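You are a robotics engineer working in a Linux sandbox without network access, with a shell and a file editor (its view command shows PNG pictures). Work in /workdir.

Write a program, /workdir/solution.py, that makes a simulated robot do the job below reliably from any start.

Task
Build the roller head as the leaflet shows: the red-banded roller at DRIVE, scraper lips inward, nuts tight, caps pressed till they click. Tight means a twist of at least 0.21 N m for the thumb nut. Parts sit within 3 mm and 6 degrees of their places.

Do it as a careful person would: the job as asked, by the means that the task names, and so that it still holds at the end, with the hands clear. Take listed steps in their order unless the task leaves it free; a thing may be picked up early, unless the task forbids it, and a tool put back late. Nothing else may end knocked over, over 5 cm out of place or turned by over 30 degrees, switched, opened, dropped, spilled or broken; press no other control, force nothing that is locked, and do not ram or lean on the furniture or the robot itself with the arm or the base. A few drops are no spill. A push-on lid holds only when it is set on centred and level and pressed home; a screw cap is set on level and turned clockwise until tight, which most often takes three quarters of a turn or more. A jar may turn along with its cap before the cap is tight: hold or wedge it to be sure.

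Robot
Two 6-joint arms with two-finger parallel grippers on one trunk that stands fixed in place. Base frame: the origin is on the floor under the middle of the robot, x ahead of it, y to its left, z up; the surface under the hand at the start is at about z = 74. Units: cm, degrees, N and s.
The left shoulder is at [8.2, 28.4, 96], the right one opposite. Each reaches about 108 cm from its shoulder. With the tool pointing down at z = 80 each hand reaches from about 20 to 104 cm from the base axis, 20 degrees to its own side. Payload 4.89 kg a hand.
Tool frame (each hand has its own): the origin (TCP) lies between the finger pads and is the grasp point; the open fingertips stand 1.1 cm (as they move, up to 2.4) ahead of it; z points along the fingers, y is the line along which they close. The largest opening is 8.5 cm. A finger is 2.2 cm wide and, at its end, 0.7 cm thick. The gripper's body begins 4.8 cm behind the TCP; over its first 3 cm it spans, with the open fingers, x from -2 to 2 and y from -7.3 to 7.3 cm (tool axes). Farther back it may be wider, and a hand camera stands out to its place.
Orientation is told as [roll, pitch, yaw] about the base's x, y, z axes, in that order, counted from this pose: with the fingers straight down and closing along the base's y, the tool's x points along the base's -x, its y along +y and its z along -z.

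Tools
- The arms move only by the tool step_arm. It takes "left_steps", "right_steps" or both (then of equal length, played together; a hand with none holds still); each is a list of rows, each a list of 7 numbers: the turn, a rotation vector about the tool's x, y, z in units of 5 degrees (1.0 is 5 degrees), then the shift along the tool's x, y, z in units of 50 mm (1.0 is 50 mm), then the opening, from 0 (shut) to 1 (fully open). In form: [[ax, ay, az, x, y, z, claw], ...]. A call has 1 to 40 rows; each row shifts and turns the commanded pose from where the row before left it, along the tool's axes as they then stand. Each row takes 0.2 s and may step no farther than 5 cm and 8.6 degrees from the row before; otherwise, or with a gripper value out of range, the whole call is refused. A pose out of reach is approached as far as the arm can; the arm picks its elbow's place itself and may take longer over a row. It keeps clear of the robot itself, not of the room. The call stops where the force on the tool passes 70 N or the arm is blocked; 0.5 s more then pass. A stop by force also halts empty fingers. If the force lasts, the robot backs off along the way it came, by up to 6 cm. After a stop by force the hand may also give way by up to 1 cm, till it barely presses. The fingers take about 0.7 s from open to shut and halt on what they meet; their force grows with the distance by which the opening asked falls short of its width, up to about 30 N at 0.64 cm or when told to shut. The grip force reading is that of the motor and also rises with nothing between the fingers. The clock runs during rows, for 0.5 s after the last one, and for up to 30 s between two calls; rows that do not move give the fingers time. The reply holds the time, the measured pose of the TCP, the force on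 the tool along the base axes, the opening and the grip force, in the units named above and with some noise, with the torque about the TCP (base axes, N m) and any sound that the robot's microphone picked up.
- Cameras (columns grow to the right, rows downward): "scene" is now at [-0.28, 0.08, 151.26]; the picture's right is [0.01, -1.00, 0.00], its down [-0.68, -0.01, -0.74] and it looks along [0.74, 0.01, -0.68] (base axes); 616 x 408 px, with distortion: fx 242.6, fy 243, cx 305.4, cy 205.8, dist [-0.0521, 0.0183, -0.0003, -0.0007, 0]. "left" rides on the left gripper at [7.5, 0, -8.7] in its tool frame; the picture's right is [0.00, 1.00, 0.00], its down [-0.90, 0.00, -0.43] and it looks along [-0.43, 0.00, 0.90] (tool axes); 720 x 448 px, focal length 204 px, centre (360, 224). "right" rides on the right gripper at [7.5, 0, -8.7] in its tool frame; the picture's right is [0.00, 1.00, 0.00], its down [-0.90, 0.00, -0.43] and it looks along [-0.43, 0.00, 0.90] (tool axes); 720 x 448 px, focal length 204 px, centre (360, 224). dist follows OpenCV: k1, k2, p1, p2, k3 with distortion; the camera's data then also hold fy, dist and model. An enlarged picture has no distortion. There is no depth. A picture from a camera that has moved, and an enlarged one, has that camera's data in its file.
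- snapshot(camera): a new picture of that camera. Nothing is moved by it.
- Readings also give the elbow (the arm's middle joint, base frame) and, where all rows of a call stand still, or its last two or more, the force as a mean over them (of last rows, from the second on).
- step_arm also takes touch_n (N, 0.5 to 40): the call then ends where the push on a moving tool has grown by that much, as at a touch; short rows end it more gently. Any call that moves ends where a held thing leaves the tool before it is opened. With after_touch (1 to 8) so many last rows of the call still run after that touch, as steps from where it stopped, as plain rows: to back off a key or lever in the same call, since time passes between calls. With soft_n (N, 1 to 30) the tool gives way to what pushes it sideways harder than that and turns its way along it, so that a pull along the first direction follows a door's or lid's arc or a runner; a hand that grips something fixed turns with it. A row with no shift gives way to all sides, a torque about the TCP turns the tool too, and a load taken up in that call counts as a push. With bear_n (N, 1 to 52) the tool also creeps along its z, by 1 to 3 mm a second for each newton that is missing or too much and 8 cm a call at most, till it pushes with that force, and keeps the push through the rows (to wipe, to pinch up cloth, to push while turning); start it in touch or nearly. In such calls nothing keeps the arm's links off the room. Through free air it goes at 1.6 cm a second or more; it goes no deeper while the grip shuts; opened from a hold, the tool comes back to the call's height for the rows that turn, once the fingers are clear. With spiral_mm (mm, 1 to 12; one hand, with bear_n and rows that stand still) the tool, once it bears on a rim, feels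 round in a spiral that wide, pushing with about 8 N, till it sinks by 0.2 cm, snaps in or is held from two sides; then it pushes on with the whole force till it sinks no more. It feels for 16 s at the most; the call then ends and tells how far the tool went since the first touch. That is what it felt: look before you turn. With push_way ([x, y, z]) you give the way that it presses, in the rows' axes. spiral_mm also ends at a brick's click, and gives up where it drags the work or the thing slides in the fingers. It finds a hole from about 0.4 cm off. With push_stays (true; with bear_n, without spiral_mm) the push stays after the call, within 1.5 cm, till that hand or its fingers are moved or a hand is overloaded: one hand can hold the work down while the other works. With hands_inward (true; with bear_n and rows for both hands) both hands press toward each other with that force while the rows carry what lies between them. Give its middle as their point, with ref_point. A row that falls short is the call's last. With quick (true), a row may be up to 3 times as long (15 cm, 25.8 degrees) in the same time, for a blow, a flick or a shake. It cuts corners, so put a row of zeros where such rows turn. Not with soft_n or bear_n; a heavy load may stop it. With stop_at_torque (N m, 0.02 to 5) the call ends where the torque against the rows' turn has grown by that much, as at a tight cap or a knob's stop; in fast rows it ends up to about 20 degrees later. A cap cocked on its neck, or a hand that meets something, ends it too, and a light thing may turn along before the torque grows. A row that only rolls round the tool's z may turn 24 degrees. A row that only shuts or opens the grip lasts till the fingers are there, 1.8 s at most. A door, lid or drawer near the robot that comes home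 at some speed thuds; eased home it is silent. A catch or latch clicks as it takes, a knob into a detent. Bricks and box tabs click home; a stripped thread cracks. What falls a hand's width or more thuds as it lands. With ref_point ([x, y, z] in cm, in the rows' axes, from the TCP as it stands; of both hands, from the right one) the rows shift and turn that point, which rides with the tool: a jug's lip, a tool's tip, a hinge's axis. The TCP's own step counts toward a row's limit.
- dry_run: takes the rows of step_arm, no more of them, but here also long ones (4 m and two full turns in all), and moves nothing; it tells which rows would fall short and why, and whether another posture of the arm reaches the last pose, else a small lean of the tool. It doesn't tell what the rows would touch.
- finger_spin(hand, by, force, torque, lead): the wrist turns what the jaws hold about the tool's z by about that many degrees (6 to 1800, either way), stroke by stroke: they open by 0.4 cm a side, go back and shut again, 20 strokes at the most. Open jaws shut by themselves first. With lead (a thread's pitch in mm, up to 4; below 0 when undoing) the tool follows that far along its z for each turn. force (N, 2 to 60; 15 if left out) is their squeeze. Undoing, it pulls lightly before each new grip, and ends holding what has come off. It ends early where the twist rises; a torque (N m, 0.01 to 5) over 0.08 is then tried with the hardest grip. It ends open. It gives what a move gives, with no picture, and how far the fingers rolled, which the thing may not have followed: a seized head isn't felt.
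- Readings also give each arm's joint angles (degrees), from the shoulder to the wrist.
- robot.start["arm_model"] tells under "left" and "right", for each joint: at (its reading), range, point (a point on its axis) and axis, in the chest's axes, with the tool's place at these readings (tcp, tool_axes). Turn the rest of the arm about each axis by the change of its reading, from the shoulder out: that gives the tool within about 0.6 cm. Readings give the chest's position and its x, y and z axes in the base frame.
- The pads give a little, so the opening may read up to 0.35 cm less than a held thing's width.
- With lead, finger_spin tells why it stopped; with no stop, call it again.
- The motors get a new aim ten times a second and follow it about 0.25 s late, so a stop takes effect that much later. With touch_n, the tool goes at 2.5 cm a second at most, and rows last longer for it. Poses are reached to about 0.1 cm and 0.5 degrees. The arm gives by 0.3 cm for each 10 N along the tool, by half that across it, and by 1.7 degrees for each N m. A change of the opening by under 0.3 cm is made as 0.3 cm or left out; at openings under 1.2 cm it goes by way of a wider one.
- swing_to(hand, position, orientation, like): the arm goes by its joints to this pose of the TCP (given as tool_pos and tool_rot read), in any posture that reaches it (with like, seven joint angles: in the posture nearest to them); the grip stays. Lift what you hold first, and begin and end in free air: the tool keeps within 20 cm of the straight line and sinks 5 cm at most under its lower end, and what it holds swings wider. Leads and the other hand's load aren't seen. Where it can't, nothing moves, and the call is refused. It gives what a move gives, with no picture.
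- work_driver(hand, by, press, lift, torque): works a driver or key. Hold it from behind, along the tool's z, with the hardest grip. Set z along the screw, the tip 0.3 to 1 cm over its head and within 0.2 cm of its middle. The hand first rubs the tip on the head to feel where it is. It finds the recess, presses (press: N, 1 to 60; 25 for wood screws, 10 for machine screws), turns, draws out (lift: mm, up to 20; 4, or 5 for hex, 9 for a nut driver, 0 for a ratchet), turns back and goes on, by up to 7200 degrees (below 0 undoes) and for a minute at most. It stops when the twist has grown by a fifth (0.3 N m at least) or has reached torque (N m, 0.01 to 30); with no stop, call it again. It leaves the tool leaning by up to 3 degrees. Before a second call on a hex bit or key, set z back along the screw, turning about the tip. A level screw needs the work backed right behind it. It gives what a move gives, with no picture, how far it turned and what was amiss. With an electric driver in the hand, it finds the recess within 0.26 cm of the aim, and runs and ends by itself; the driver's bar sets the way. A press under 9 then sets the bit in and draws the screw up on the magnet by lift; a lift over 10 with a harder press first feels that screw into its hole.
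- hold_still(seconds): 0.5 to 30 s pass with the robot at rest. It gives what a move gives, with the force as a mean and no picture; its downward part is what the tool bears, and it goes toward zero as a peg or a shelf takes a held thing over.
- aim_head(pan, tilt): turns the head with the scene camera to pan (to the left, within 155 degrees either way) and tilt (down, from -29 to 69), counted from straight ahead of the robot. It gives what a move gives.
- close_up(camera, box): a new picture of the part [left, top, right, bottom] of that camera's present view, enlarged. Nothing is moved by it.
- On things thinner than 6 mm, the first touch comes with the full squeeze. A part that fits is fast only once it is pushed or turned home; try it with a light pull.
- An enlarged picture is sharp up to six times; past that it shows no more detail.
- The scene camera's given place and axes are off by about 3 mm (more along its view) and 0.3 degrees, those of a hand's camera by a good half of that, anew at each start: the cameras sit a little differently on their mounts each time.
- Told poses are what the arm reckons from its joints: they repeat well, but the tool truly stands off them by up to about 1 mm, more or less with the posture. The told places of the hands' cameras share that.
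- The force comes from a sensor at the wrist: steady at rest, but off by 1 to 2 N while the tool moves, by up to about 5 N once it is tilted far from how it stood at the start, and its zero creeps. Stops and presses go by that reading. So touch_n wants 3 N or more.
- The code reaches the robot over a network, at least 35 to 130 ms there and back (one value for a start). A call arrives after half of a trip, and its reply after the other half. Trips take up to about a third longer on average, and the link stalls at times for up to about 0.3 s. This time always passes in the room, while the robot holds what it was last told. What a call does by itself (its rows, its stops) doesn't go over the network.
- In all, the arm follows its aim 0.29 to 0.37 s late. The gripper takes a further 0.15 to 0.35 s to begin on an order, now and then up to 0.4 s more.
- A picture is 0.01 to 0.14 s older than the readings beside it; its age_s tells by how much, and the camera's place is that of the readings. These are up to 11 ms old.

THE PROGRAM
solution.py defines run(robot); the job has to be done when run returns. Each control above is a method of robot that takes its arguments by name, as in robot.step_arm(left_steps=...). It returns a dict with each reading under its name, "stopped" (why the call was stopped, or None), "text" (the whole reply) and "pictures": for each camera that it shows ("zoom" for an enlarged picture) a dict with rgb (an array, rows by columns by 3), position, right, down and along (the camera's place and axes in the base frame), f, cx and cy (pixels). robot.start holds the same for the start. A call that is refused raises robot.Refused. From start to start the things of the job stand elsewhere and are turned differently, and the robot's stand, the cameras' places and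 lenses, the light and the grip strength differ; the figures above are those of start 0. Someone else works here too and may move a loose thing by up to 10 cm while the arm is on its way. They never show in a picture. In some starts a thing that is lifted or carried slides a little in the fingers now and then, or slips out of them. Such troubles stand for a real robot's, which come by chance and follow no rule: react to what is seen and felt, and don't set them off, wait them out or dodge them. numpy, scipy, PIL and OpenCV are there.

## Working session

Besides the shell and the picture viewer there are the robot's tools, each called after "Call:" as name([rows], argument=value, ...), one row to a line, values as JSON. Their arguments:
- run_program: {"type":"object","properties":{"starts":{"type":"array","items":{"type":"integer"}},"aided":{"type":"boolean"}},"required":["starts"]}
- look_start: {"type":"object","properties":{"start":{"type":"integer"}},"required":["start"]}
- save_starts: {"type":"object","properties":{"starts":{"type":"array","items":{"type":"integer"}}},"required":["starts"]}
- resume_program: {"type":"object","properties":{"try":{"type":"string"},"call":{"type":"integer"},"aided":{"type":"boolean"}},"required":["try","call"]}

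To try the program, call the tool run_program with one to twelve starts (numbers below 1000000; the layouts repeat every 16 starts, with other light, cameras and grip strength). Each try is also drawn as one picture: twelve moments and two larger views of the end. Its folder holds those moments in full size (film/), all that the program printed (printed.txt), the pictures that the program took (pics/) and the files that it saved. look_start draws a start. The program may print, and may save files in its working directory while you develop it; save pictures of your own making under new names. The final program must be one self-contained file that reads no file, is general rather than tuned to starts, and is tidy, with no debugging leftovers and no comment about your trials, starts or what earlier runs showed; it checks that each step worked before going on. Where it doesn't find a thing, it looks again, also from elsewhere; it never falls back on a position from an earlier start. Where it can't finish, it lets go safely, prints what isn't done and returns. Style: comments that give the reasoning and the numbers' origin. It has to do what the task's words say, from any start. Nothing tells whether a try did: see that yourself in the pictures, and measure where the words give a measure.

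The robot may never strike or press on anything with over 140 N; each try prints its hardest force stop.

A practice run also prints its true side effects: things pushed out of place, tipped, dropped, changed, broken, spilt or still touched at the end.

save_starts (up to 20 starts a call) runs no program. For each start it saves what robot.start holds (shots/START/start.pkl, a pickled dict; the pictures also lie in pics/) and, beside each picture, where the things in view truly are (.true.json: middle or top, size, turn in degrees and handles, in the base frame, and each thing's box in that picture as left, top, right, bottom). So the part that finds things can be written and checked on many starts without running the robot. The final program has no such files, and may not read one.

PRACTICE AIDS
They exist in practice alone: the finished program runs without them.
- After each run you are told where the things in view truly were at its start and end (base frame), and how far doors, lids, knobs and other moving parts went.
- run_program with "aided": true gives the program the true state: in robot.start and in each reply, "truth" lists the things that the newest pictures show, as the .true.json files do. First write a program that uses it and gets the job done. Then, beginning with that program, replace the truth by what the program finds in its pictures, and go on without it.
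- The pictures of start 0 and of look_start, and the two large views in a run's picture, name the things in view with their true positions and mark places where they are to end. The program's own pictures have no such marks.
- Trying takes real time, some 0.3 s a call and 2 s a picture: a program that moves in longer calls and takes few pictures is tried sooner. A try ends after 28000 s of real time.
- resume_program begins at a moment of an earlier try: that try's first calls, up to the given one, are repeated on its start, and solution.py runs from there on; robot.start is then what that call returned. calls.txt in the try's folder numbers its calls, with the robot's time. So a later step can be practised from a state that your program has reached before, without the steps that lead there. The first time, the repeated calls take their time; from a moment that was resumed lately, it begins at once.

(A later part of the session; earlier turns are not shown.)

```bash
cd /workdir && cat src/a_geom.py src/b_kin.py src/c_shape.py
```

```text
import functools
import itertools

import cv2
import numpy as np
from scipy.spatial.transform import Rotation

# ---------------------------------------------------------------------------
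# Poses: 4 x 4 matrices in cm, angles in degrees
# ---------------------------------------------------------------------------

X, Y, Z = np.eye(3)
HANDS = ("left", "right")
DOWN = np.diag([-1.0, 1.0, -1.0, 1.0])  # the tool's axes at roll, pitch, yaw 0


def unit(v):
    v = np.asarray(v, float)
    return v / np.maximum(np.linalg.norm(v, axis=-1, keepdims=True), 1e-12)


def shift(*v):
    pose = np.eye(4)
    pose[:3, 3] = v[0] if len(v) == 1 else v
    return pose


def turn(axis, degrees=None):
    """A turn about the origin: axis and angle, or one rotation vector in degrees."""
    vector = np.asarray(axis, float) if degrees is None else unit(axis) * degrees
    pose = np.eye(4)
    pose[:3, :3] = cv2.Rodrigues(np.radians(vector))[0]
    return pose


def turn_about(point, axis, degrees=None):
    return shift(point) @ turn(axis, degrees) @ shift(-np.asarray(point))


def turn_onto(a, b):
    """The shortest turn that takes direction a to direction b."""
    a, b = unit(a), unit(b)
    axis = np.cross(a, b)
    if np.linalg.norm(axis) < 1e-9:
        axis = np.cross(a, X if abs(a[0]) < 0.9 else Y)
    return turn(axis, angle_between(a, b))


def inverse(pose):
    out = np.eye(4)
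    out[:3, :3] = pose[:3, :3].T
    out[:3, 3] = -pose[:3, :3].T @ pose[:3, 3]
    return out


def apply(pose, points):
    return np.asarray(points, float) @ pose[:3, :3].T + pose[:3, 3]


def placed(pose, position):
    out = pose.copy()
    out[:3, 3] = position
    return out


def turn_vector(pose):
    return np.degrees(Rotation.from_matrix(pose[:3, :3]).as_rotvec())


def angle_between(a, b):
    return np.degrees(np.arccos(np.clip(unit(a) @ unit(b), -1, 1)))


def bearing(v):
    return np.degrees(np.arctan2(v[1], v[0]))


def wrap(angle, period=360.0):
    return (angle + period / 2) % period - period / 2


def gap(a, b):
    """Distance and angle between two poses."""
    return np.linalg.norm(a[:3, 3] - b[:3, 3]), np.linalg.norm(turn_vector(inverse(a) @ b))


def between(a, b, step=4.5, swing=8.0):
    """Evenly spaced poses after a, up to and with b."""
    distance, angle = gap(a, b)
    count = int(max(1, np.ceil(distance / step - 1e-6), np.ceil(angle / swing - 1e-6)))
    vector = turn_vector(inverse(a) @ b)
    return [placed(a @ turn(vector * k), a[:3, 3] + k * (b[:3, 3] - a[:3, 3]))
            for k in np.arange(1, count + 1) / count]


def circle(count):
    angles = 2 * np.pi * np.arange(count) / count
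    return np.stack([np.cos(angles), np.sin(angles), 0 * angles], 1)


# ---------------------------------------------------------------------------
# Arm kinematics
# ---------------------------------------------------------------------------

class Linkage:
    """Closed-form kinematics of one arm, with the lengths read from the robot's arm model.

    Joint 1 swings a vertical plane, joints 2 to 4 bend in it, 5 and 6 aim and roll the tool.
    """

    def __init__(self, hand, start):
        model = start["arm_model"][hand]
        points = np.array(model["point"]) + start["chest position"]
        tcp = np.array(model["tcp"]) + start["chest position"]
        across = unit(model["axis"][1])
        self.side = 1.0 if hand == "left" else -1.0
        self.base = points[0]

        def in_plane(a, b):
            return np.linalg.norm(np.cross(b - a, across))

        self.upper = in_plane(points[1], points[3])
        self.fore = in_plane(points[3], points[4])
        self.offset = (points[5] - self.base) @ across
        self.wrist = np.linalg.norm(points[6] - points[5] - ((points[6] - points[5]) @ unit(
            model["axis"][6])) * unit(model["axis"][6]))
        self.tool = abs((tcp - points[5]) @ unit(model["axis"][6]))
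        self.limits = np.array(model["range"])[[0, 1, 3, 4, 5, 6]]

    def joints(self, poses):
        """Joint angles for an array of tool poses; nan where the arm is too short."""
        poses = np.asarray(poses)
        along, closing = poses[..., :3, 2], poses[..., :3, 1]
        centre = poses[..., :3, 3] - self.tool * along - self.base
        with np.errstate(invalid="ignore"):
            swing = np.arctan2(centre[..., 1], centre[..., 0]) - np.arcsin(
                self.offset / np.hypot(centre[..., 0], centre[..., 1]))
            out = np.stack([np.cos(swing), np.sin(swing), 0 * swing], -1)
            across = np.cross(Z, out)
            fifth = unit(np.cross(along, across))
            wrist = centre - self.wrist * fifth
            r, h = (wrist * out).sum(-1), wrist[..., 2]
            elbow = np.arccos((r * r + h * h - self.upper ** 2 - self.fore ** 2)
                              / (2 * self.upper * self.fore))
        lift = np.arctan2(r, h) - np.arctan2(self.fore * np.sin(elbow),
                                             self.upper + self.fore * np.cos(elbow))
        pitch = lift + elbow + np.arctan2(fifth[..., 2], (fifth * out).sum(-1))
        yaw = np.arccos(np.clip(-self.side * (along * across).sum(-1), -1, 1))
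        roll = np.arctan2((closing * fifth).sum(-1), (closing * np.cross(fifth, along)).sum(-1))
        return np.degrees(np.stack([-self.side * swing, lift, elbow, pitch, yaw,
                                    -self.side * roll], -1))

    def frames(self, joints):
        """Tool poses, and the elbow and the three wrist points, for an array of joint angles."""
        swing, lift, elbow, pitch, yaw, roll = np.moveaxis(np.radians(joints), -1, 0)[..., None]
        swing, roll = -self.side * swing, -self.side * roll
        out = np.cos(swing) * X + np.sin(swing) * Y
        across = np.cross(Z, out)
        knee = self.base + self.upper * (np.sin(lift) * out + np.cos(lift) * Z)
        first = knee + self.fore * (np.sin(lift + elbow) * out + np.cos(lift + elbow) * Z)
        second = first + self.offset * across
        rise = pitch - lift - elbow
        fifth = np.cos(rise) * out + np.sin(rise) * Z
        third = second + self.wrist * fifth
        along = np.sin(yaw) * np.cross(across, fifth) - self.side * np.cos(yaw) * across
        closing = np.sin(roll) * fifth + np.cos(roll) * np.cross(fifth, along)
        poses = np.zeros(along.shape[:-1] + (4, 4))
        poses[..., :3, :] = np.stack([np.cross(closing, along), closing, along,
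                                      third + self.tool * along], -1)
        poses[..., 3, 3] = 1
        return poses, np.stack([knee, first, second, third], -2)

    def usable(self, joints):
        """Inside the limits, and clear of the stretched elbow and the aligned wrist."""
        inside = ((joints > self.limits[:, 0] + 4) & (joints < self.limits[:, 1] - 4)).all(-1)
        return inside & (joints[..., 2] > 14) & (abs(joints[..., 4] - 90) < 68)


# ---------------------------------------------------------------------------
# Shapes: the edges that a camera sees, and the solids that hide or get in the way
# ---------------------------------------------------------------------------

class Drum:
    """A solid cylinder along z."""

    def __init__(self, radius, low, high, x=0.0, y=0.0):
        self.radius, self.low, self.high, self.at = radius, low, high, np.array([x, y])

    def side_distance(self, xy):
        return np.hypot(xy[..., 0] - self.at[0], xy[..., 1] - self.at[1]) - self.radius

    def side_span(self, xy, ray, skin):
        xy = xy - self.at
        a = np.maximum((ray * ray).sum(-1), 1e-12)
        b = (xy * ray).sum(-1) / a
        root = b * b - ((xy * xy).sum(-1) - (self.radius - skin) ** 2) / a
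        half = np.sqrt(np.maximum(root, 0))
        return -b - half, np.where(root > 0, half - b, -np.inf)

    def outline(self):
        return self.at + self.radius * circle(16)[:, :2]


class Prism:
    """A convex outline, given counterclockwise, drawn out along z."""

    def __init__(self, corners, low, high):
        self.corners, self.low, self.high = np.array(corners, float), low, high
        sides = unit(np.roll(self.corners, -1, 0) - self.corners)
        self.normals = np.stack([sides[:, 1], -sides[:, 0]], 1)
        self.reach = (self.normals * self.corners).sum(1)

    def side_distance(self, xy):
        beyond = xy @ self.normals.T - self.reach
        if len(self.reach) == 4:  # near enough for the corners of boxes
            outside = np.linalg.norm(np.maximum(beyond, 0), axis=-1)
            return np.where(outside > 0, outside, beyond.max(-1))
        return beyond.max(-1)

    def side_span(self, xy, ray, skin):
        rate = ray @ self.normals.T
        rate = np.where(abs(rate) < 1e-9, 1e-9, rate)
        at = (self.reach - skin - xy @ self.normals.T) / rate
        return np.where(rate < 0, at, -np.inf).max(-1), np.where(rate > 0, at, np.inf).min(-1)

    def outline(self):
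        return self.corners


def rectangle(length, width, x=0.0, y=0.0):
    return np.array([[1, 1], [-1, 1], [-1, -1], [1, -1]]) * [length / 2, width / 2] + [x, y]


class Shape:
    """Edge samples and convex solids, both in the thing's own axes."""

    def __init__(self, spacing=0.12):
        self.spacing = spacing
        self.edges = np.zeros((0, 4, 3))  # point, tangent and the normals of the two faces
        self.limbs = []  # drums whose outline depends on the viewpoint
        self.bores = []  # circles at the foot of a hole's chamfer, with the height of its mouth
        self.solids = []
        self.bulk = []  # solids that get in the way but hide little, such as a ring of teeth

    def _add(self, *columns):
        self.edges = np.concatenate([self.edges, np.stack(np.broadcast_arrays(*columns), 1)])

    def line(self, a, b, face, other=None):
        a, b = np.array(a, float), np.array(b, float)
        count = max(2, int(np.linalg.norm(b - a) / self.spacing))
        along = (np.arange(count)[:, None] + 0.7) / (count + 0.4)
        self._add(a + along * (b - a), unit(b - a), face, face if other is None else other)

    def ring(self, radius, z, facing, x=0.0, y=0.0, outer=False):
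        """A circle on the face that looks up (facing 1), down (-1) or neither way (0)."""
        out = circle(max(12, int(2 * np.pi * radius / self.spacing)))
        face = facing * Z if facing else out
        self._add(radius * out + [x, y, z], np.cross(Z, out), face, out if outer else face)

    def bore(self, radius, z, facing, mouth):
        self.bores.append((radius, z, facing, mouth))

    def loop(self, corners, z, facing, outer=False):
        for a, b in zip(corners, np.roll(corners, -1, 0)):
            side = np.cross(unit([*(b - a), 0]), Z)
            self.line([*a, z], [*b, z], facing * Z, side if outer else None)

    def drum(self, radius, low, high, x=0.0, y=0.0, bevel=(0, 0)):
        """A cylinder; bevel gives the chamfer at each end, or None where it joins a wider part."""
        ends = [low + (bevel[0] or 0), high - (bevel[1] or 0)]
        self.limbs.append(Drum(radius, *ends, x, y))
        self.solids.append(self.limbs[-1])
        for end, z, chamfer, facing in zip(ends, (low, high), bevel, (-1, 1)):
            self.ring(radius, end, 0 if chamfer is None else facing, x, y, outer=True)
            if chamfer:
                self.ring(radius - chamfer, z, facing, x, y)
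                self.solids.append(Drum(radius - chamfer, min(z, end), max(z, end), x, y))

    def prism(self, corners, low, high, solid=True):
        self.loop(corners, low, -1, outer=True)
        self.loop(corners, high, 1, outer=True)
        sides = np.cross(unit(np.c_[np.roll(corners, -1, 0) - corners, 0 * corners[:, 0]]), Z)
        for corner, after, before in zip(corners, sides, np.roll(sides, 1, 0)):
            self.line([*corner, low], [*corner, high], after, before)
        if solid:
            self.solids.append(Prism(corners, low, high))

    def distance(self, points):
        """Signed distance from points to the nearest solid."""
        best = np.full(points.shape[:-1], np.inf)
        for solid in self.solids + self.bulk:
            side = solid.side_distance(points[..., :2])
            end = np.maximum(solid.low - points[..., 2], points[..., 2] - solid.high)
            best = np.minimum(best, np.where((side > 0) & (end > 0), np.hypot(side, end),
                                             np.maximum(side, end)))
        return best

    def hides(self, points, eye, skin=0.025):
        """Which of the lines from points to eye pass through a solid."""
        ray = eye - points
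        rise = np.where(abs(ray[:, 2]) < 1e-9, 1e-9, ray[:, 2])
        hidden = np.zeros(len(points), bool)
        for solid in self.solids:
            enter, leave = solid.side_span(points[:, :2], ray[:, :2], skin)
            low = (solid.low + skin - points[:, 2]) / rise
            high = (solid.high - skin - points[:, 2]) / rise
            hidden |= (np.maximum(np.maximum(enter, np.minimum(low, high)), 0)
                       < np.minimum(np.minimum(leave, np.maximum(low, high)), 1))
        return hidden

    def seen_from(self, eye):
        """Points and tangents of the edges that show from eye."""
        points, tangents, first, second = np.moveaxis(self.edges, 1, 0)
        ray = unit(eye - points)
        facing = np.maximum((ray * first).sum(1), (ray * second).sum(1)) > 0.05
        points, tangents = [points[facing]], [tangents[facing]]
        for limb in self.limbs:
            away = eye[:2] - limb.at
            if np.linalg.norm(away) > 1.5 * limb.radius:
                heights = np.arange(limb.low + self.spacing / 2, limb.high, self.spacing)
                spread = np.arccos(limb.radius / np.linalg.norm(away))
                for angle in np.arctan2(away[1], away[0]) + np.array([-spread, spread]):
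                    foot = [*(limb.at + limb.radius * np.array([np.cos(angle), np.sin(angle)])), 0]
                    points.append(foot + heights[:, None] * Z)
                    tangents.append(np.tile(Z, (len(heights), 1)))
        points, tangents = np.concatenate(points), np.concatenate(tangents)
        keep = ~self.hides(points, eye)
        points, tangents = [points[keep]], [tangents[keep]]
        for radius, z, facing, mouth in self.bores:
            if facing * unit(eye - mouth * Z)[2] > 0.72:  # the whole 45 degree chamfer shows
                out = circle(int(2 * np.pi * radius / self.spacing))
                points.append(radius * out + z * Z)
                tangents.append(np.cross(Z, out))
        return np.concatenate(points), np.concatenate(tangents)

    def corners(self):
        """Points that span the solids."""
        return np.concatenate([np.c_[s.outline(), np.full(len(s.outline()), z)]
                               for s in self.solids + self.bulk for z in (s.low, s.high)])

    def skin(self, spacing=1.0):
        """Points all over the sides of the solids."""
        points = []
        for solid in self.solids + self.bulk:
            outline = solid.outline()
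            rim = np.concatenate([np.linspace(a, b, int(np.linalg.norm(b - a) / spacing) + 1, False)
                                  for a, b in zip(outline, np.roll(outline, -1, 0))])
            for z in np.linspace(solid.low, solid.high, int((solid.high - solid.low) / spacing) + 2):
                points.append(np.c_[rim, np.full(len(rim), z)])
        points = np.concatenate(points)
        return points[np.unique(np.round(points / 0.4), axis=0, return_index=True)[1]]
```

```bash
cd /workdir && cat src/d_parts.py src/e_view.py
```

```text
# ---------------------------------------------------------------------------
# The kit.  Sizes were measured by fitting these models to close-up pictures.
# Every part's z points up as built, from its underside.  The frame's x points toward DRIVE.
# ---------------------------------------------------------------------------

AXLE, POST = 2.6, 8.0  # distance of the roller axes and of the posts from the frame's middle
BASE_TOP, SHOULDER, STUD_TOP = 2.2, 12.1, 14.6
PLATE_TOP = SHOULDER + 1.0
ROLLER_FOOT = BASE_TOP + 0.8 - 1.6  # the barrel rests on the bush's flange
SQUARE_FOOT = 12.6  # on a roller, where the square for the gears begins
TOOTH = 360 / 16
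MAT_TOP = 0.8


def toothed(count, flank):
    """The outline of a wheel whose tooth has these (radius, half width) pairs."""
    half = [(np.sqrt(radius ** 2 - width ** 2), width, 0) for radius, width in flank]
    tooth = [(x, -y, 0) for x, y, _ in half] + half[::-1]
    return np.concatenate([apply(turn(Z, 360 * i / count), tooth)[:, :2] for i in range(count)])


def frame_shape():
    shape = Shape(0.15)
    shape.prism(rectangle(20, 9), 1.0, BASE_TOP)
    shape.solids.append(Prism(rectangle(19, 8), 0, 1.0))
    for end in (1, -1):
        shape.ring(0.97, BASE_TOP, 1, end * AXLE)
        shape.prism(rectangle(1.2, 1.2, end * POST), BASE_TOP, SHOULDER)
        shape.drum(0.38, SHOULDER, STUD_TOP, end * POST, bevel=(None, 0.1))
    return shape


def bush_shape():
    shape = Shape(0.07)
    shape.drum(0.9, 0, 1.0, bevel=(0.1, None))
    shape.drum(1.3, 1.0, 1.8, bevel=(0, 0.04))
    shape.ring(0.75, 1.8, 1)
    shape.bore(0.62, 1.67, 1, 1.8)
    shape.bore(0.62, 0.12, -1, 0)
    return shape


def roller_shape(square_top, banded):
    shape = Shape(0.1)
    shape.drum(0.6, 0, 1.6, bevel=(0.1, None))
    shape.drum(2.5, 1.6, 10.6, bevel=(0.1, 0.1))
    shape.drum(0.6, 10.6, SQUARE_FOOT, bevel=(None, 0.09))
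    shape.prism(rectangle(0.83, 0.83), SQUARE_FOOT, square_top)
    shape.drum(0.3, square_top, square_top + 1, bevel=(None, 0.07))
    for z in (2.1, 2.5, 9.7, 10.1) if banded else ():
        shape.ring(2.5, z, 0)
    return shape


def scraper_shape():
    """The lip points along x; the two ends are alike."""
    shape = Shape(0.12)
    body, lip = rectangle(2, 2), np.array([[1, -0.5], [2.76, -0.09], [2.76, 0.09], [1, 0.5]])
    shape.prism(np.concatenate([body[:4], lip]), 0, 9.6, solid=False)
    shape.solids += [Prism(body, 0, 9.6), Prism(lip, 0, 9.6)]
    shape.loop(rectangle(1.25, 1.25), 0, -1)
    shape.loop(rectangle(1.25, 1.25), 9.6, 1)
    return shape


def plate_shape():
    shape = Shape(0.12)
    shape.prism(rectangle(19.4, 5.4), 0, 1.0)
    for end, (z, facing) in itertools.product((1, -1), ((0, -1), (1.0, 1))):
        shape.ring(0.99, z, facing, end * AXLE)
        shape.ring(0.52, z, facing, end * POST)
    return shape


def nut_shape():
    shape = Shape(0.07)
    shape.drum(0.85, 0, 0.4, bevel=(0, None))
    shape.drum(1.4, 0.4, 1.6, bevel=(0.1, 0.1))
    shape.ring(0.46, 1.6, 1)
    shape.ring(0.46, 0, -1)
    return shape


def wheel_shape(outline, thickness, hub, bevel):
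    """A gear or the sprocket: a toothed disc, a hub on top and a square bore."""
    shape = Shape(0.08)
    shape.loop(outline, thickness, 1)
    shape.loop(outline, 0, -1)
    radii = np.linalg.norm(outline, axis=1)
    shape.solids.append(Drum(radii.min(), 0, thickness))
    shape.bulk.append(Drum(radii.max(), 0, thickness))
    shape.drum(hub, thickness, 1.4, bevel=(None, bevel))
    shape.loop(rectangle(0.86, 0.86), 1.4, 1)
    shape.loop(rectangle(0.86, 0.86), 0, -1)
    return shape


def cap_shape():
    shape = Shape(0.06)
    shape.drum(0.9, 0, 1.4, bevel=(0, 0.2))
    shape.ring(0.44, 0, -1)
    shape.bore(0.32, 0.12, -1, 0)
    return shape


def mat_shape(for_rollers):
    """Either mat, x pointing away from the robot, with the holders that stand up from it."""
    shape = Shape(0.3)
    shape.loop(rectangle(26.1, 25.2), MAT_TOP - 0.1, 1)  # its edges are rounded
    shape.solids.append(Prism(rectangle(26.1, 25.2), 0, MAT_TOP))
    for end in (1, -1):
        if for_rollers:
            shape.drum(1.64, MAT_TOP, 2.6, 8.35, 5.2 * end, bevel=(None, 0))
            shape.prism(rectangle(1.07, 1.07, -1.55, 1.3 + 5.4 * end), MAT_TOP, 2.8)
        else:
            shape.prism(rectangle(7.4, 0.7, 8.1, 5.2 * end), MAT_TOP, MAT_TOP + 1.0)
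    return shape


def leaflet_shape():
    """An A3 sheet.  x runs up it, from the middle of the part that shows against the table."""
    shape = Shape(0.4)
    shape.loop(rectangle(29.7, 42, 7), 0, 1)
    shape.solids.append(Prism(rectangle(29.7, 42, 7), -0.4, 0))
    return shape


def spins(span, step):
    return [turn(Z, angle) for angle in np.arange(0, span - 1e-6, step)]


def lying(*rolls):
    """On its side, pointing any way, after each of these turns about its own axis."""
    return [spin @ turn(Y, 90) @ turn(Z, roll) for spin in spins(360, 12) for roll in rolls]


def over(height):
    """The turn that stands a thing of this height on its head, in the same place."""
    return turn_about(Z * height / 2, X, 180)


class Kind:
    """A sort of thing.

    colour, blob   its tint, and the width (cm) of the patch that it makes in a picture
    count          how many there are
    rests          the orientations in which it can lie on a level top
    twins          moves after which it looks nearly the same, to be told apart by small edges
    same           moves after which it is the same
    """

    def __init__(self, name, shape, colour, blob, count, rests, twins=(), same=(np.eye(4),)):
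        self.name, self.shape, self.colour, self.blob, self.count = name, shape, colour, blob, count
        self.rests, self.twins, self.same = rests, list(twins), np.array(same)
        self.hull, self.skin = shape.corners(), shape.skin()
        low, high = self.hull.min(0), self.hull.max(0)
        grid = np.stack(np.meshgrid(*np.linspace(low, high, 23)[1::2].T), -1).reshape(-1, 3)
        inside = grid[shape.distance(grid) < 0]
        self.middle = Z * inside[:, 2].mean()
        self.core = inside[np.linspace(0, len(inside) - 1, 37).astype(int)]
        self.radius = np.linalg.norm(self.hull - self.middle, axis=1).max()
        self.holds = []


def either_way(rests):
    return rests + [rest @ turn(X, 180) for rest in rests]


def round_kind(name, shape, colour, blob, count):
    return Kind(name, shape, colour, blob, count, either_way([np.eye(4)]) + lying(0)[::2],
                [over(shape.corners()[:, 2].max())], spins(360, 15))


def roller_kind(name, square_top, banded):
    return Kind(name, roller_shape(square_top, banded), "white", 5, 1, [np.eye(4)] + lying(0),
                spins(90, 10)[1:] + [over(12.2)], spins(360, 15))


def wheel_kind(name, teeth, flank, sizes, colour, count):
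    pitch = 360 / teeth
    return Kind(name, wheel_shape(toothed(teeth, flank), *sizes), colour, 4, count,
                either_way(spins(pitch, pitch / 4)), spins(90 if teeth == 16 else 360, pitch)[1:],
                spins(360, 90))


ASKEW = [turn(Z, angle) for angle in range(-30, 31, 6)]  # mats and leaflet face the robot
ROLLER_MAT = Kind("roller mat", mat_shape(True), "purple", 20, 1, ASKEW)
PLATE_MAT = Kind("plate mat", mat_shape(False), "purple", 20, 1, ASKEW)
LEAFLET = Kind("leaflet", leaflet_shape(), "white", 25, 1, [spin @ turn(Y, -60) for spin in ASKEW])
FRAME = Kind("frame", frame_shape(), "white", 9, 1, spins(180, 10))
PLATE = Kind("plate", plate_shape(), "white", 5, 1, spins(180, 8),
             same=[spin @ flip for spin in spins(360, 180) for flip in (np.eye(4), over(1.0))])
DRIVE = roller_kind("drive roller", 15.4, True)
IDLE = roller_kind("idle roller", 14.0, False)
SCRAPER = Kind("scraper", scraper_shape(), "blue", 3, 2, spins(360, 20) + lying(90, 180),
               spins(360, 90)[1:], [np.eye(4), over(9.6)])
GEAR = wheel_kind("gear", 16, [(2.2, 0.27), (2.6, 0.2), (2.9, 0.095)], (1.0, 1.3, 0), "cream", 2)
SPROCKET = wheel_kind("sprocket", 13, [(1.75, 0.31), (2.2, 0.09)], (0.4, 1.2, 0.06), "grey", 1)
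BUSH = round_kind("bush", bush_shape(), "bronze", 2.2, 4)
NUT = round_kind("nut", nut_shape(), "black", 2.4, 2)
RED_CAP = round_kind("red cap", cap_shape(), "red", 1.6, 1)
GREEN_CAP = round_kind("green cap", cap_shape(), "green", 1.6, 1)
FIXTURES = (ROLLER_MAT, PLATE_MAT, LEAFLET)
PARTS = (PLATE, DRIVE, IDLE, SCRAPER, GEAR, SPROCKET, BUSH, NUT, RED_CAP, GREEN_CAP)  # large first


# ---------------------------------------------------------------------------
# Pictures, and fitting a shape's edges to them
# ---------------------------------------------------------------------------

def sample(image, pixels):
    """Bilinear values at an array of pixel positions."""
    flat = np.asarray(pixels, np.float32).reshape(-1, 2)
    pad = -len(flat) % 256  # remap wants a map with short sides
    grid = np.concatenate([flat, np.zeros((pad, 2), np.float32)]).reshape(-1, 256, 2)
    values = cv2.remap(image, grid, None, cv2.INTER_LINEAR, borderMode=cv2.BORDER_REPLICATE)
    return values.reshape(len(flat) + pad, -1)[:len(flat)].reshape(*np.shape(pixels)[:-1], -1)


class View:
    """An undistorted picture with its camera, and the (shape, pose) pairs that block its sight."""

    def __init__(self, rgb, pose, focal, centre, blockers=()):
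        self.rgb, self.focal, self.centre = rgb, focal, np.array(centre, float)
        self.pose, self.blockers = pose, list(blockers)
        self.size = np.array(rgb.shape[1::-1])
        self._slopes = {}

    @property
    def eye(self):
        return self.pose[:3, 3]

    def project(self, points):
        local = (np.asarray(points, float) - self.eye) @ self.pose[:3, :3]
        return local[..., :2] / np.maximum(local[..., 2:], 0.5) * self.focal + self.centre

    def scale(self, point):
        """Pixels per cm at a point."""
        return self.focal / max((point - self.eye) @ self.pose[:3, 2], 0.5)

    def rays(self, pixels):
        flat = (np.asarray(pixels, float) - self.centre) / self.focal
        return np.concatenate([flat, np.ones_like(flat[..., :1])], -1) @ self.pose[:3, :3].T

    def at_height(self, pixels, z):
        rays = self.rays(pixels)
        return self.eye + rays * (z - self.eye[2]) / np.minimum(rays[..., 2:], -0.02)

    def around(self, point, radius, scale=np.inf):
        """The piece that shows radius cm round a point, at no more than scale pixels per cm."""
        centre, half = self.project(point), 1.3 * radius * self.scale(point) + 8
        low = np.clip(centre - half, 0, self.size - 16).astype(int)
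        high = np.clip(centre + half, low + 16, self.size).astype(int)
        rgb, shrink = self.rgb[low[1]:high[1], low[0]:high[0]], min(1, scale / self.scale(point))
        if shrink < 1:
            rgb = cv2.resize(rgb, None, fx=shrink, fy=shrink, interpolation=cv2.INTER_AREA)
        return View(rgb, self.pose, self.focal * shrink, (self.centre - low + 0.5) * shrink - 0.5,
                    self.blockers)

    def shows(self, points, margin=4):
        pixels = self.project(points)
        free = ((pixels > margin) & (pixels < self.size - margin)).all(-1)
        for shape, pose in self.blockers:
            back = inverse(pose)
            free[free] = ~shape.hides(apply(back, points[free]), apply(back, self.eye))
        return free

    def slopes(self, level):
        """Colour gradients of the picture halved so many times, in units of the weakest edge
        that counts: well over the grain, and about 2 % of the local brightness per pixel."""
        if level not in self._slopes:
            image = self.rgb.astype(np.float32)
            for _ in range(level):
                image = cv2.pyrDown(image)
            image = cv2.GaussianBlur(image, (0, 0), 0.7)
            pair = [cv2.Scharr(image, cv2.CV_32F, *order, scale=1 / 32)
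                    for order in ((1, 0), (0, 1))]
            grain = np.quantile(np.linalg.norm(pair[0][::3, ::3], axis=-1), 0.4)
            weakest = 1.0 + 2.5 * grain + 0.015 * cv2.blur(image.mean(-1), (9, 9))
            self._slopes[level] = [slope / weakest[..., None] for slope in pair]
        return self._slopes[level]

    def edges_across(self, pixels, normals, level, reach):
        """Offsets (pixels) and weights (0 to 1) of the edges that cross each normal."""
        steps = np.arange(-reach - 1, reach + 2)
        spots = pixels[:, None] / 2 ** level + steps[:, None] * normals[:, None]
        gx, gy = (sample(slope, spots) for slope in self.slopes(level))
        nx, ny = normals[:, 0, None, None], normals[:, 1, None, None]
        across = np.linalg.norm(gx * nx + gy * ny, axis=-1)
        along = np.linalg.norm(gy * nx - gx * ny, axis=-1)[:, 1:-1]
        before, peak, after = across[:, :-2], across[:, 1:-1], across[:, 2:]
        fine = 0.5 * (before - after) / np.minimum(before + after - 2 * peak, -1e-6)
        power = np.maximum(peak ** 2 - 4 * along ** 2, 0)  # within 27 degrees of the model's edge
        weights = np.where((peak > before) & (peak >= after), power / (power + 1), 0)
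        return (steps[1:-1] + np.clip(fine, -0.5, 0.5)) * 2 ** level, weights

    def outline(self, shape, pose, limit):
        """At most limit edge points of a shape that show here, with their pixels and normals."""
        points, tangents = shape.seen_from(apply(inverse(pose), self.eye))
        points, tangents = apply(pose, points), tangents @ pose[:3, :3].T
        whole = len(points)
        if whole > limit:
            keep = np.linspace(0, whole - 1, limit).astype(int)
            points, tangents = points[keep], tangents[keep]
        pixels = self.project(points)
        ahead = self.project(points + 0.01 * tangents) - pixels
        keep = self.shows(points)
        share = keep.mean() if whole else 0.0
        keep &= np.linalg.norm(ahead, axis=1) > 0.002 * self.scale(pose[:3, 3])  # not end-on
        return points[keep], pixels[keep], unit(ahead[keep]) @ [[0, 1], [-1, 0]], share

    def agreement(self, shape, pose):
        """The length of a shape's edges that the picture bears out, less a due for all of them."""
        _, pixels, normals, _ = self.outline(shape, pose, 3000)
        if not len(pixels):
            return 0.0
        offsets, weights = self.edges_across(pixels, normals, 0, 3)
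        return ((weights * np.exp(-0.5 * offsets ** 2)).max(1) - 0.35).sum() * shape.spacing

    def rates(self, points, normals, pivot):
        """Pixels along each normal per cm of shift and per degree of turn about the pivot."""
        axes = self.pose[:3, :3]
        local = (points - self.eye) @ axes
        moved = np.c_[normals, -(normals * local[:, :2]).sum(1) / local[:, 2]] @ axes.T
        moved *= self.focal / local[:, 2:]
        return np.c_[moved, np.radians(np.cross(points - pivot, moved))]


def stiffness(shifts, turns, axes=np.eye(3)):
    """The information matrix of a belief with these spreads (cm, degrees) along given axes."""
    basis = np.kron(np.eye(2), axes)
    spreads = np.r_[np.broadcast_to(shifts, 3), np.broadcast_to(turns, 3)]
    return basis @ np.diag(1 / spreads ** 2) @ basis.T


def nudged(pose, change):
    return placed(turn(change[3:]) @ pose, pose[:3, 3] + change[:3])


def difference(pose, reference):
    return np.r_[pose[:3, 3] - reference[:3, 3], turn_vector(pose @ inverse(reference))]


class Fit:
    """A shape's pose, drawn from a guess onto the edges in some views.

    Every edge sample is shared softly among the picture edges near it, and the pull narrows
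    from about slack (cm) to one pixel.  score is the share of samples that end on an edge,
    share the part of the outline that could be seen, and information what the pictures tell.
    """

    def __init__(self, shape, guess, views, slack, belief, limit=500):
        self.pose, self.score, self.share = guess, 0.0, 0.0
        self.information = np.zeros((6, 6))
        scales = [view.scale(guess[:3, 3]) for view in views]
        while True:
            spreads = [max(1.0, slack * scale) for scale in scales]
            if not self._settle(shape, views, spreads, guess, belief, limit):
                self.score = 0.0
                return
            if max(spreads) <= 1.0:
                return
            slack *= 0.55

    def _settle(self, shape, views, spreads, guess, belief, limit):
        blocks, shares = [], []
        for view, spread in zip(views, spreads):
            points, pixels, normals, share = view.outline(shape, self.pose, limit)
            shares.append(share)
            if len(points) > 12:
                level = int(np.clip(np.log2(spread / 1.5), 0, 3))
                blocks.append((view.rates(points, normals, self.pose[:3, 3]),
                               *view.edges_across(pixels, normals, level,
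                                                  int(3 * spread / 2 ** level) + 1), spread))
        self.share = max(shares)
        if not blocks:
            return False
        change, offset = np.zeros(6), difference(self.pose, guess)
        for _ in range(5):
            self.information, pull, hits = np.zeros((6, 6)), np.zeros(6), []
            for rates, offsets, weights, spread in blocks:
                near = weights * np.exp(-0.5 * ((offsets - (rates @ change)[:, None]) / spread) ** 2)
                total = near.sum(1)
                target = (near * offsets).sum(1) / np.maximum(total, 1e-9)
                # Neighbouring samples err together: a view counts as 60 of them at most.
                trust = total / (total + 0.15) * min(1, 60 / len(total)) / (0.7 * spread) ** 2
                self.information += (rates.T * trust) @ rates
                pull += (rates.T * trust) @ target
                hits.append(near.max(1))
            change = np.linalg.solve(self.information + belief, pull - belief @ offset)
        self.pose, self.score = nudged(self.pose, change), np.concatenate(hits).mean()
        return True
```

```bash
cd /workdir && cat src/f_body.py src/g_bench.py src/h_arm.py src/i_head.py
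```

```text
# ---------------------------------------------------------------------------
# The robot's own body.  The finger linkage was measured in pictures of the gripper.
# ---------------------------------------------------------------------------

FULL_OPENING = 8.5
PAD = 1.1  # half the width of a finger
LENS = shift(7.5, 0, -8.7) @ turn(Y, -25.5) @ turn(Z, 90)  # the hand camera in the tool's axes
SIDEWAYS = turn(X + Y + Z, 120)  # for outlines drawn in the tool's y and z


def fingertip(opening):
    """How far the tips stand ahead of the TCP: the fingers swing on 5.75 cm links."""
    return np.sqrt(5.75 ** 2 - (opening / 2 - 0.57) ** 2) - 3.3


def finger_links(opening):
    """One finger's links as (end, end, half width, half thickness), the ends in y and z."""
    y, tip, shut = opening / 2, fingertip(opening), 1 - opening / FULL_OPENING
    inner, outer = (y + 0.75, tip - 4.45), (y + 2.55, tip - 5.1)
    knuckle = (6.2 - 0.7 * shut, 2.4 * shut - 8.7)
    return [(inner, (1.3, -7.75), 1.95, 0.65), (inner, outer, 1.35, 0.75),
            (outer, knuckle, 1.35, 0.8), (knuckle, (3.1, -8.4), 1.35, 0.9)]


@functools.lru_cache(maxsize=None)
def hand_balls(opening):
    """Balls (x, y, z, radius) that fill the hand.  The pads are bare points, to be exact."""
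    finger = [(x, opening / 2 + side * (0.75 + 0.19 * back), fingertip(opening) - back, 0)
              for back in (0, 0.6, 1.3, 2.1, 2.9, 3.7) for side in (0, 1)
              for x in np.linspace(-PAD, PAD, 4 if back < 1 else 3)]
    for a, b, half, radius in finger_links(opening):
        finger += [(x, *point, radius) for point in np.linspace(a, b, 4)
                   for x in (radius - half, half - radius)]
    body = [(x, y, -7.9, 1.7) for x in (-2, 0, 2) for y in (-2, 0, 2)]
    body += [(0, 0, z, 4.6) for z in (-11.5, -14.5, -18)]
    body += [(-4.6, y, z, 2.0) for y in (-1.2, 1.2) for z in (-9.4, -12)]
    body += [(8.7, 0, -10.1, 2.5), (5.8, 0, -11, 2.2)]  # the camera and its bracket
    return np.concatenate([finger, np.array(finger) * [1, -1, 1, 1], body])


@functools.lru_cache(maxsize=None)
def finger_shape(opening):
    """Both fingers as they block the hand camera's sight, drawn 2 mm larger, in SIDEWAYS axes."""
    y, tip = opening / 2, fingertip(opening)
    pieces = [([(y - 0.12, tip + 0.2), (y - 0.12, tip - 4.4), (y + 1.8, tip - 4.4),
                (y + 0.95, tip + 0.2)], PAD), (rectangle(4, 6, 2, -9.2), 3.0)]
    for a, b, half, radius in finger_links(opening):
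        along = unit(np.subtract(b, a)) * (radius + 0.1)
        across = along @ [[0, 1], [-1, 0]]
        pieces.append(([a - along - across, b + along - across, b + along + across,
                        a - along + across], half))
    shape = Shape()
    for corners, half in pieces:
        for outline in (np.array(corners), np.array(corners)[::-1] * [-1, 1]):
            shape.solids.append(Prism(outline, -half - 0.2, half + 0.2))
    return shape


def carried(poses, balls):
    """The same balls at each of several poses: an array of poses by balls by 4."""
    out = np.empty((len(poses), len(balls), 4), np.float32)
    out[..., :3] = balls[:, :3] @ poses[:, :3, :3].transpose(0, 2, 1) + poses[:, None, :3, 3]
    out[..., 3] = balls[:, 3]
    return out


def arm_balls(linkage, joints):
    """Balls along the forearm and round the three wrist housings, for an array of postures."""
    mix = np.array([[0.45, 0.55, 0, 0], [0.3, 0.7, 0, 0], [0.15, 0.85, 0, 0], [0, 1, 0, 0],
                    [0, 0.5, 0.5, 0], [0, 0, 1, 0], [0, 0, 0.5, 0.5], [0, 0, 0, 1]])
    centres = mix @ linkage.frames(joints)[1]
    radii = np.broadcast_to([5.5, 5.5, 5.5, 7.2, 5.5, 7.2, 5.5, 7.2], centres.shape[:-1])
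    return np.concatenate([centres, radii[..., None]], -1).astype(np.float32)


# ---------------------------------------------------------------------------
# What stands where
# ---------------------------------------------------------------------------

TABLE = 74.0  # the task's figure; the hand cameras refine it
AMPLE = 4.0  # gaps wider than this are not told apart


class Trouble(Exception):
    """A step did not work; it may be tried again."""


class Thing:
    def __init__(self, kind, pose):
        self.kind, self.pose = kind, pose
        self.built = False
        self.inspected = False  # seen from near by a hand camera since it last moved

    @property
    def middle(self):
        return apply(self.pose, self.kind.middle)

    @property
    def tilt(self):
        return angle_between(self.pose[:3, 2], Z)

    def hull(self):
        return apply(self.pose, self.kind.hull)

    def gaps(self, balls):
        """For each row of balls, the least distance to this thing."""
        hull = self.hull()
        near = np.ones(balls.shape[:-1], bool)
        for axis, (low, high) in enumerate(zip(hull.min(0), hull.max(0))):
            near &= abs(balls[..., axis] - (low + high) / 2) - balls[..., 3] < (high - low) / 2 + AMPLE
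        gaps = np.full(near.shape, AMPLE, np.float32)
        if near.any():
            close = balls[near]
            gaps[near] = self.kind.shape.distance(apply(inverse(self.pose), close[:, :3])) - close[:, 3]
        return np.minimum(gaps.min(-1), AMPLE)


class Bench:
    """The table with the frame, the parts, and the fixtures that must only be kept clear of."""

    def __init__(self):
        self.height = TABLE
        self.outline = None  # the table top's corners
        self.things = []

    def all(self, *kinds):
        return [thing for thing in self.things if thing.kind in kinds]

    @property
    def frame(self):
        return self.all(FRAME)[0]

    def inside(self, point):
        """How far a point lies inside the table's edge."""
        return cv2.pointPolygonTest(self.outline, (float(point[0]), float(point[1])), True)

    def floor(self, kind, point):
        """The height on which a thing of this kind would rest at a point."""
        for mat in self.all(ROLLER_MAT, PLATE_MAT) if kind not in FIXTURES else ():
            if abs(apply(inverse(mat.pose), point)[:2]).max() < 12.8:
                return self.height + MAT_TOP + (kind is PLATE and mat.kind is PLATE_MAT)  # on its rails
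        return self.height

    def gaps(self, balls, without=()):
        """Gaps between rows of balls and the table, then each thing near them."""
        gaps = [np.minimum((balls[..., 2] - balls[..., 3]).min(-1) - self.height, AMPLE)]
        flat = balls.reshape(-1, 4)
        low, high = (flat[:, :3] - flat[:, 3:]).min(0), (flat[:, :3] + flat[:, 3:]).max(0)
        for thing in self.things:
            hull = thing.hull()
            if thing not in without and (hull.min(0) < high + AMPLE).all() and (hull.max(0) > low - AMPLE).all():
                gaps.append(thing.gaps(balls))
        return np.array(gaps)


# ---------------------------------------------------------------------------
# Moving an arm
# ---------------------------------------------------------------------------

def tool_pose(reply, hand):
    pose = shift(reply[f"{hand}_tool_pos"])
    pose[:3, :3] = Rotation.from_euler("xyz", reply[f"{hand}_tool_rot"], degrees=True).as_matrix()
    return pose @ DOWN


class Link:
    """The robot, and the newest readings that it gave."""

    def __init__(self, robot):
        self.robot, self.reply = robot, dict(robot.start)

    def call(self, control, **arguments):
        reply = getattr(self.robot, control)(**arguments)
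        self.reply.update(reply)  # pictures come without readings
        return reply


class Arm:
    """One arm with its gripper and camera.

    Rows count from the commanded pose, so that is kept in aim.  load is the thing in the
    fingers and grasp its pose in the tool's axes.
    """

    def __init__(self, link, hand, bench):
        self.link, self.hand, self.bench = link, hand, bench
        self.linkage = Linkage(hand, link.robot.start)
        self.aim, self.claw = self.pose, FULL_OPENING
        self.load, self.grasp = None, None
        self.lens = LENS
        # Beside the robot and short of the table, where the head camera sees past the arm.
        self.rest = placed(DOWN, [42, 56 * self.linkage.side, bench.height + 30])

    @property
    def pose(self):
        return tool_pose(self.link.reply, self.hand)

    @property
    def opening(self):
        return self.link.reply[f"{self.hand}_opening"]

    @property
    def force(self):
        return np.array(self.link.reply[f"{self.hand}_contact_force"])

    @property
    def torque(self):
        return np.array(self.link.reply[f"{self.hand}_ft_torque"])

    def follow(self, poses, **options):
        """Goes through these poses, one a row; False if the robot stopped short."""
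        for first in range(0, len(poses), 40):
            rows = []
            for pose in poses[first:first + 40]:
                step = inverse(self.aim) @ pose
                rows.append([*turn_vector(step) / 5, *step[:3, 3] / 5, self.claw / FULL_OPENING])
                self.aim = pose
            reply = self.link.call("step_arm", **{f"{self.hand}_steps": np.array(rows).tolist()},
                                   **options)
            if reply["stopped"] or "bear_n" in options or "soft_n" in options:
                self.aim = self.pose
            if self.load:
                self.load.pose = self.pose @ self.grasp
            if reply["stopped"]:
                return False
        return True

    def line(self, goal, step=4.5, swing=8.0, **options):
        return self.follow(between(self.aim, goal, step, swing), **options)

    def wait(self, rows=2):
        self.follow([self.aim] * rows)

    def open_to(self, opening):
        self.claw = float(np.clip(opening, 0, FULL_OPENING))
        self.wait(1)

    def reaches(self, poses):
        return self.linkage.usable(self.linkage.joints(poses))

    def gaps(self, poses, opening=None, load=None, without=()):
        """The bench's gaps to this arm at each pose; load holds more points that ride along."""
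        poses = np.asarray(poses)
        balls = hand_balls(round(self.opening if opening is None else opening, 1))
        if load is not None:
            balls = np.concatenate([balls, np.c_[load, np.zeros(len(load))]])
        limbs = arm_balls(self.linkage, np.nan_to_num(self.linkage.joints(poses)))
        return self.bench.gaps(np.concatenate([carried(poses, balls), limbs], 1), without)

    def room(self, poses):
        """The least gap at each pose, with the fingers and the load as they are."""
        load = apply(self.grasp, self.load.kind.skin) if self.load else None
        return self.gaps(poses, load=load, without=[self.load]).min(0)

    def raised(self, pose, rise):
        """That pose higher up, drawn toward the shoulder as far as the reach demands."""
        inward = unit((self.linkage.base - pose[:3, 3]) * [1, 1, 0])
        poses = np.array([shift(rise * Z + draw * inward) @ pose for draw in np.arange(0, 16, 0.5)])
        usable = self.reaches(poses)
        return poses[usable.argmax()] if usable.any() else None

    def sweep(self, a, b):
        """Poses from a to b as the joints turn evenly, which never leaves their range."""
        ends = self.linkage.joints([a, b])
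        count = 1
        while True:
            poses = list(self.linkage.frames(np.linspace(*ends, count + 1))[0][1:-1]) + [b]
            worst = max(max(distance / 4.5, angle / 8) for distance, angle in map(gap, [a] + poses, poses))
            if worst <= 1:
                return poses
            count = max(count + 1, int(count * worst))

    def route(self, goal):
        """The lowest way up, across and down that keeps 3 cm off everything between its ends."""
        if not self.reaches(goal):
            raise Trouble("a pose is out of reach")
        start, best = self.aim, (-np.inf, None)
        ends = self.room([start, goal]) - 0.3
        rises = (0, 3, 6, 10, 15, 21)
        for up, down in sorted(itertools.product(rises, rises), key=sum):
            a = self.raised(start, up) if up else start
            b = self.raised(goal, down)
            if a is None or b is None or np.isnan(self.linkage.joints(a)).any():
                continue
            # The arm lags behind its aim; a still row at each corner keeps it from cutting it.
            legs = [between(start, a) + [a] if up else [], self.sweep(a, b),
                    [b] + between(b, goal) if down else []]
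            poses = [pose for leg in legs for pose in leg]
            dense = np.array([pose for pair in zip([start] + poses, poses) for pose in between(*pair, 1.5)])
            away = np.linalg.norm(dense[:, None, :3, 3] - np.array([start, goal])[:, :3, 3], axis=-1)
            spare = (self.room(dense) - np.minimum((ends + 0.2 * away).min(1), 3.0)).min()
            if spare >= 0:
                return poses
            best = max(best, (spare, poses), key=lambda pair: pair[0])
        if best[0] < -0.4:
            raise Trouble("no free way for the arm")
        return best[1]

    def travel(self, goal):
        """Goes to a pose round everything known, and comes to rest there."""
        if not self.follow(self.route(goal) + [goal] * 2):
            raise Trouble("the arm was stopped on its way")

    def park(self):
        if gap(self.aim, self.rest)[0] > 1:
            self.travel(self.rest)

    def look(self, points, margin=1.0):
        """A close-up from the hand camera of these points and margin cm round them."""
        base = self.link.robot.start["pictures"][self.hand]
        whole = View(base["rgb"], self.pose @ self.lens, base["f"], (base["cx"], base["cy"]))
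        pixels = np.clip(whole.project(points), 0, whole.size)
        span = np.ptp(pixels, axis=0) + 2 * margin * whole.scale(np.mean(points, 0))
        half = whole.size / 2 * np.clip((span / whole.size).max(), 1 / 6, 1)
        middle = np.clip((pixels.min(0) + pixels.max(0)) / 2, half, whole.size - half)
        box = np.r_[middle - half, middle + half].tolist()
        picture = self.link.call("close_up", camera=self.hand, box=box)["pictures"]["zoom"]
        blockers = [(finger_shape(round(self.opening, 1)), self.pose @ SIDEWAYS)]
        if self.load:
            self.load.pose = self.pose @ self.grasp
        return View(picture["rgb"], self.pose @ self.lens, picture["f"],
                    (picture["cx"] - 0.5, picture["cy"] - 0.5), blockers)


class Head:
    """The head camera.  It sees the whole table, but places things only to about 1 cm."""

    FOCAL = 1400.0  # about six times the widest lens, the most that is still sharp

    def __init__(self, link):
        self.link, self.error = link, np.eye(4)
        link.call("aim_head", pan=0.0, tilt=42.0)
        self.picture = link.call("snapshot", camera="scene")["pictures"]["scene"]
        self.told = np.eye(4)
        self.told[:3] = np.array([self.picture[key] for key in ("right", "down", "along", "position")]).T

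    def look(self, points):
        """One sharp picture of these points, put together from close-ups."""
        whole, size = self.picture, np.array(self.picture["rgb"].shape[1::-1])
        pose = self.error @ self.told
        pixels = View(whole["rgb"], pose, self.FOCAL, (0, 0)).project(points)
        low, span = np.floor(pixels.min(0)), np.ptp(pixels, axis=0).astype(int)
        counts = np.ceil(span / (0.9 * size)).astype(int)
        matrix = np.array([[whole["f"], 0, whole["cx"]], [0, whole.get("fy", whole["f"]), whole["cy"]],
                           [0, 0, 1]])
        canvas, cover = np.zeros((*span[::-1], 3), np.float32), np.zeros(span[::-1], np.float32)
        gains = []
        for cell in itertools.product(*map(range, counts)):
            middle = low + span * (np.array(cell) + 0.5) / counts
            rays = np.c_[(middle + [[-0.5], [0.5]] * size) / self.FOCAL, [1, 1]]
            box = cv2.projectPoints(rays, np.zeros(3), np.zeros(3), matrix, whole.get("dist"))[0][:, 0]
            box += np.maximum(-box[0], 0) - np.maximum(box[1] - size, 0)
            tile = self.link.call("close_up", camera="scene", box=box.ravel().tolist())["pictures"]["zoom"]
            zoom = self.FOCAL / tile["f"]
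            warp = np.c_[zoom * np.eye(2), -low - zoom * (np.array([tile["cx"], tile["cy"]]) - 0.5)]
            rgb = cv2.warpAffine(tile["rgb"].astype(np.float32), warp, span, borderMode=cv2.BORDER_REPLICATE)
            weight = cv2.warpAffine(np.outer(*map(np.hanning, tile["rgb"].shape[:2])).astype(np.float32), warp, span)
            # Each close-up has its own exposure: match it to what it overlaps.
            both = (weight > 1e-4) & (cover > 1e-4) & (rgb[..., 1] > 50) & (rgb[..., 1] < 210)
            gains.append(np.median(canvas[both][:, 1] / cover[both] / rgb[both][:, 1]) if both.any() else 1)
            canvas += rgb * (gains[-1] * weight)[..., None]
            cover += weight
        return View(canvas / np.maximum(cover, 1e-12)[..., None] / np.mean(gains), pose, self.FOCAL, -low)
```

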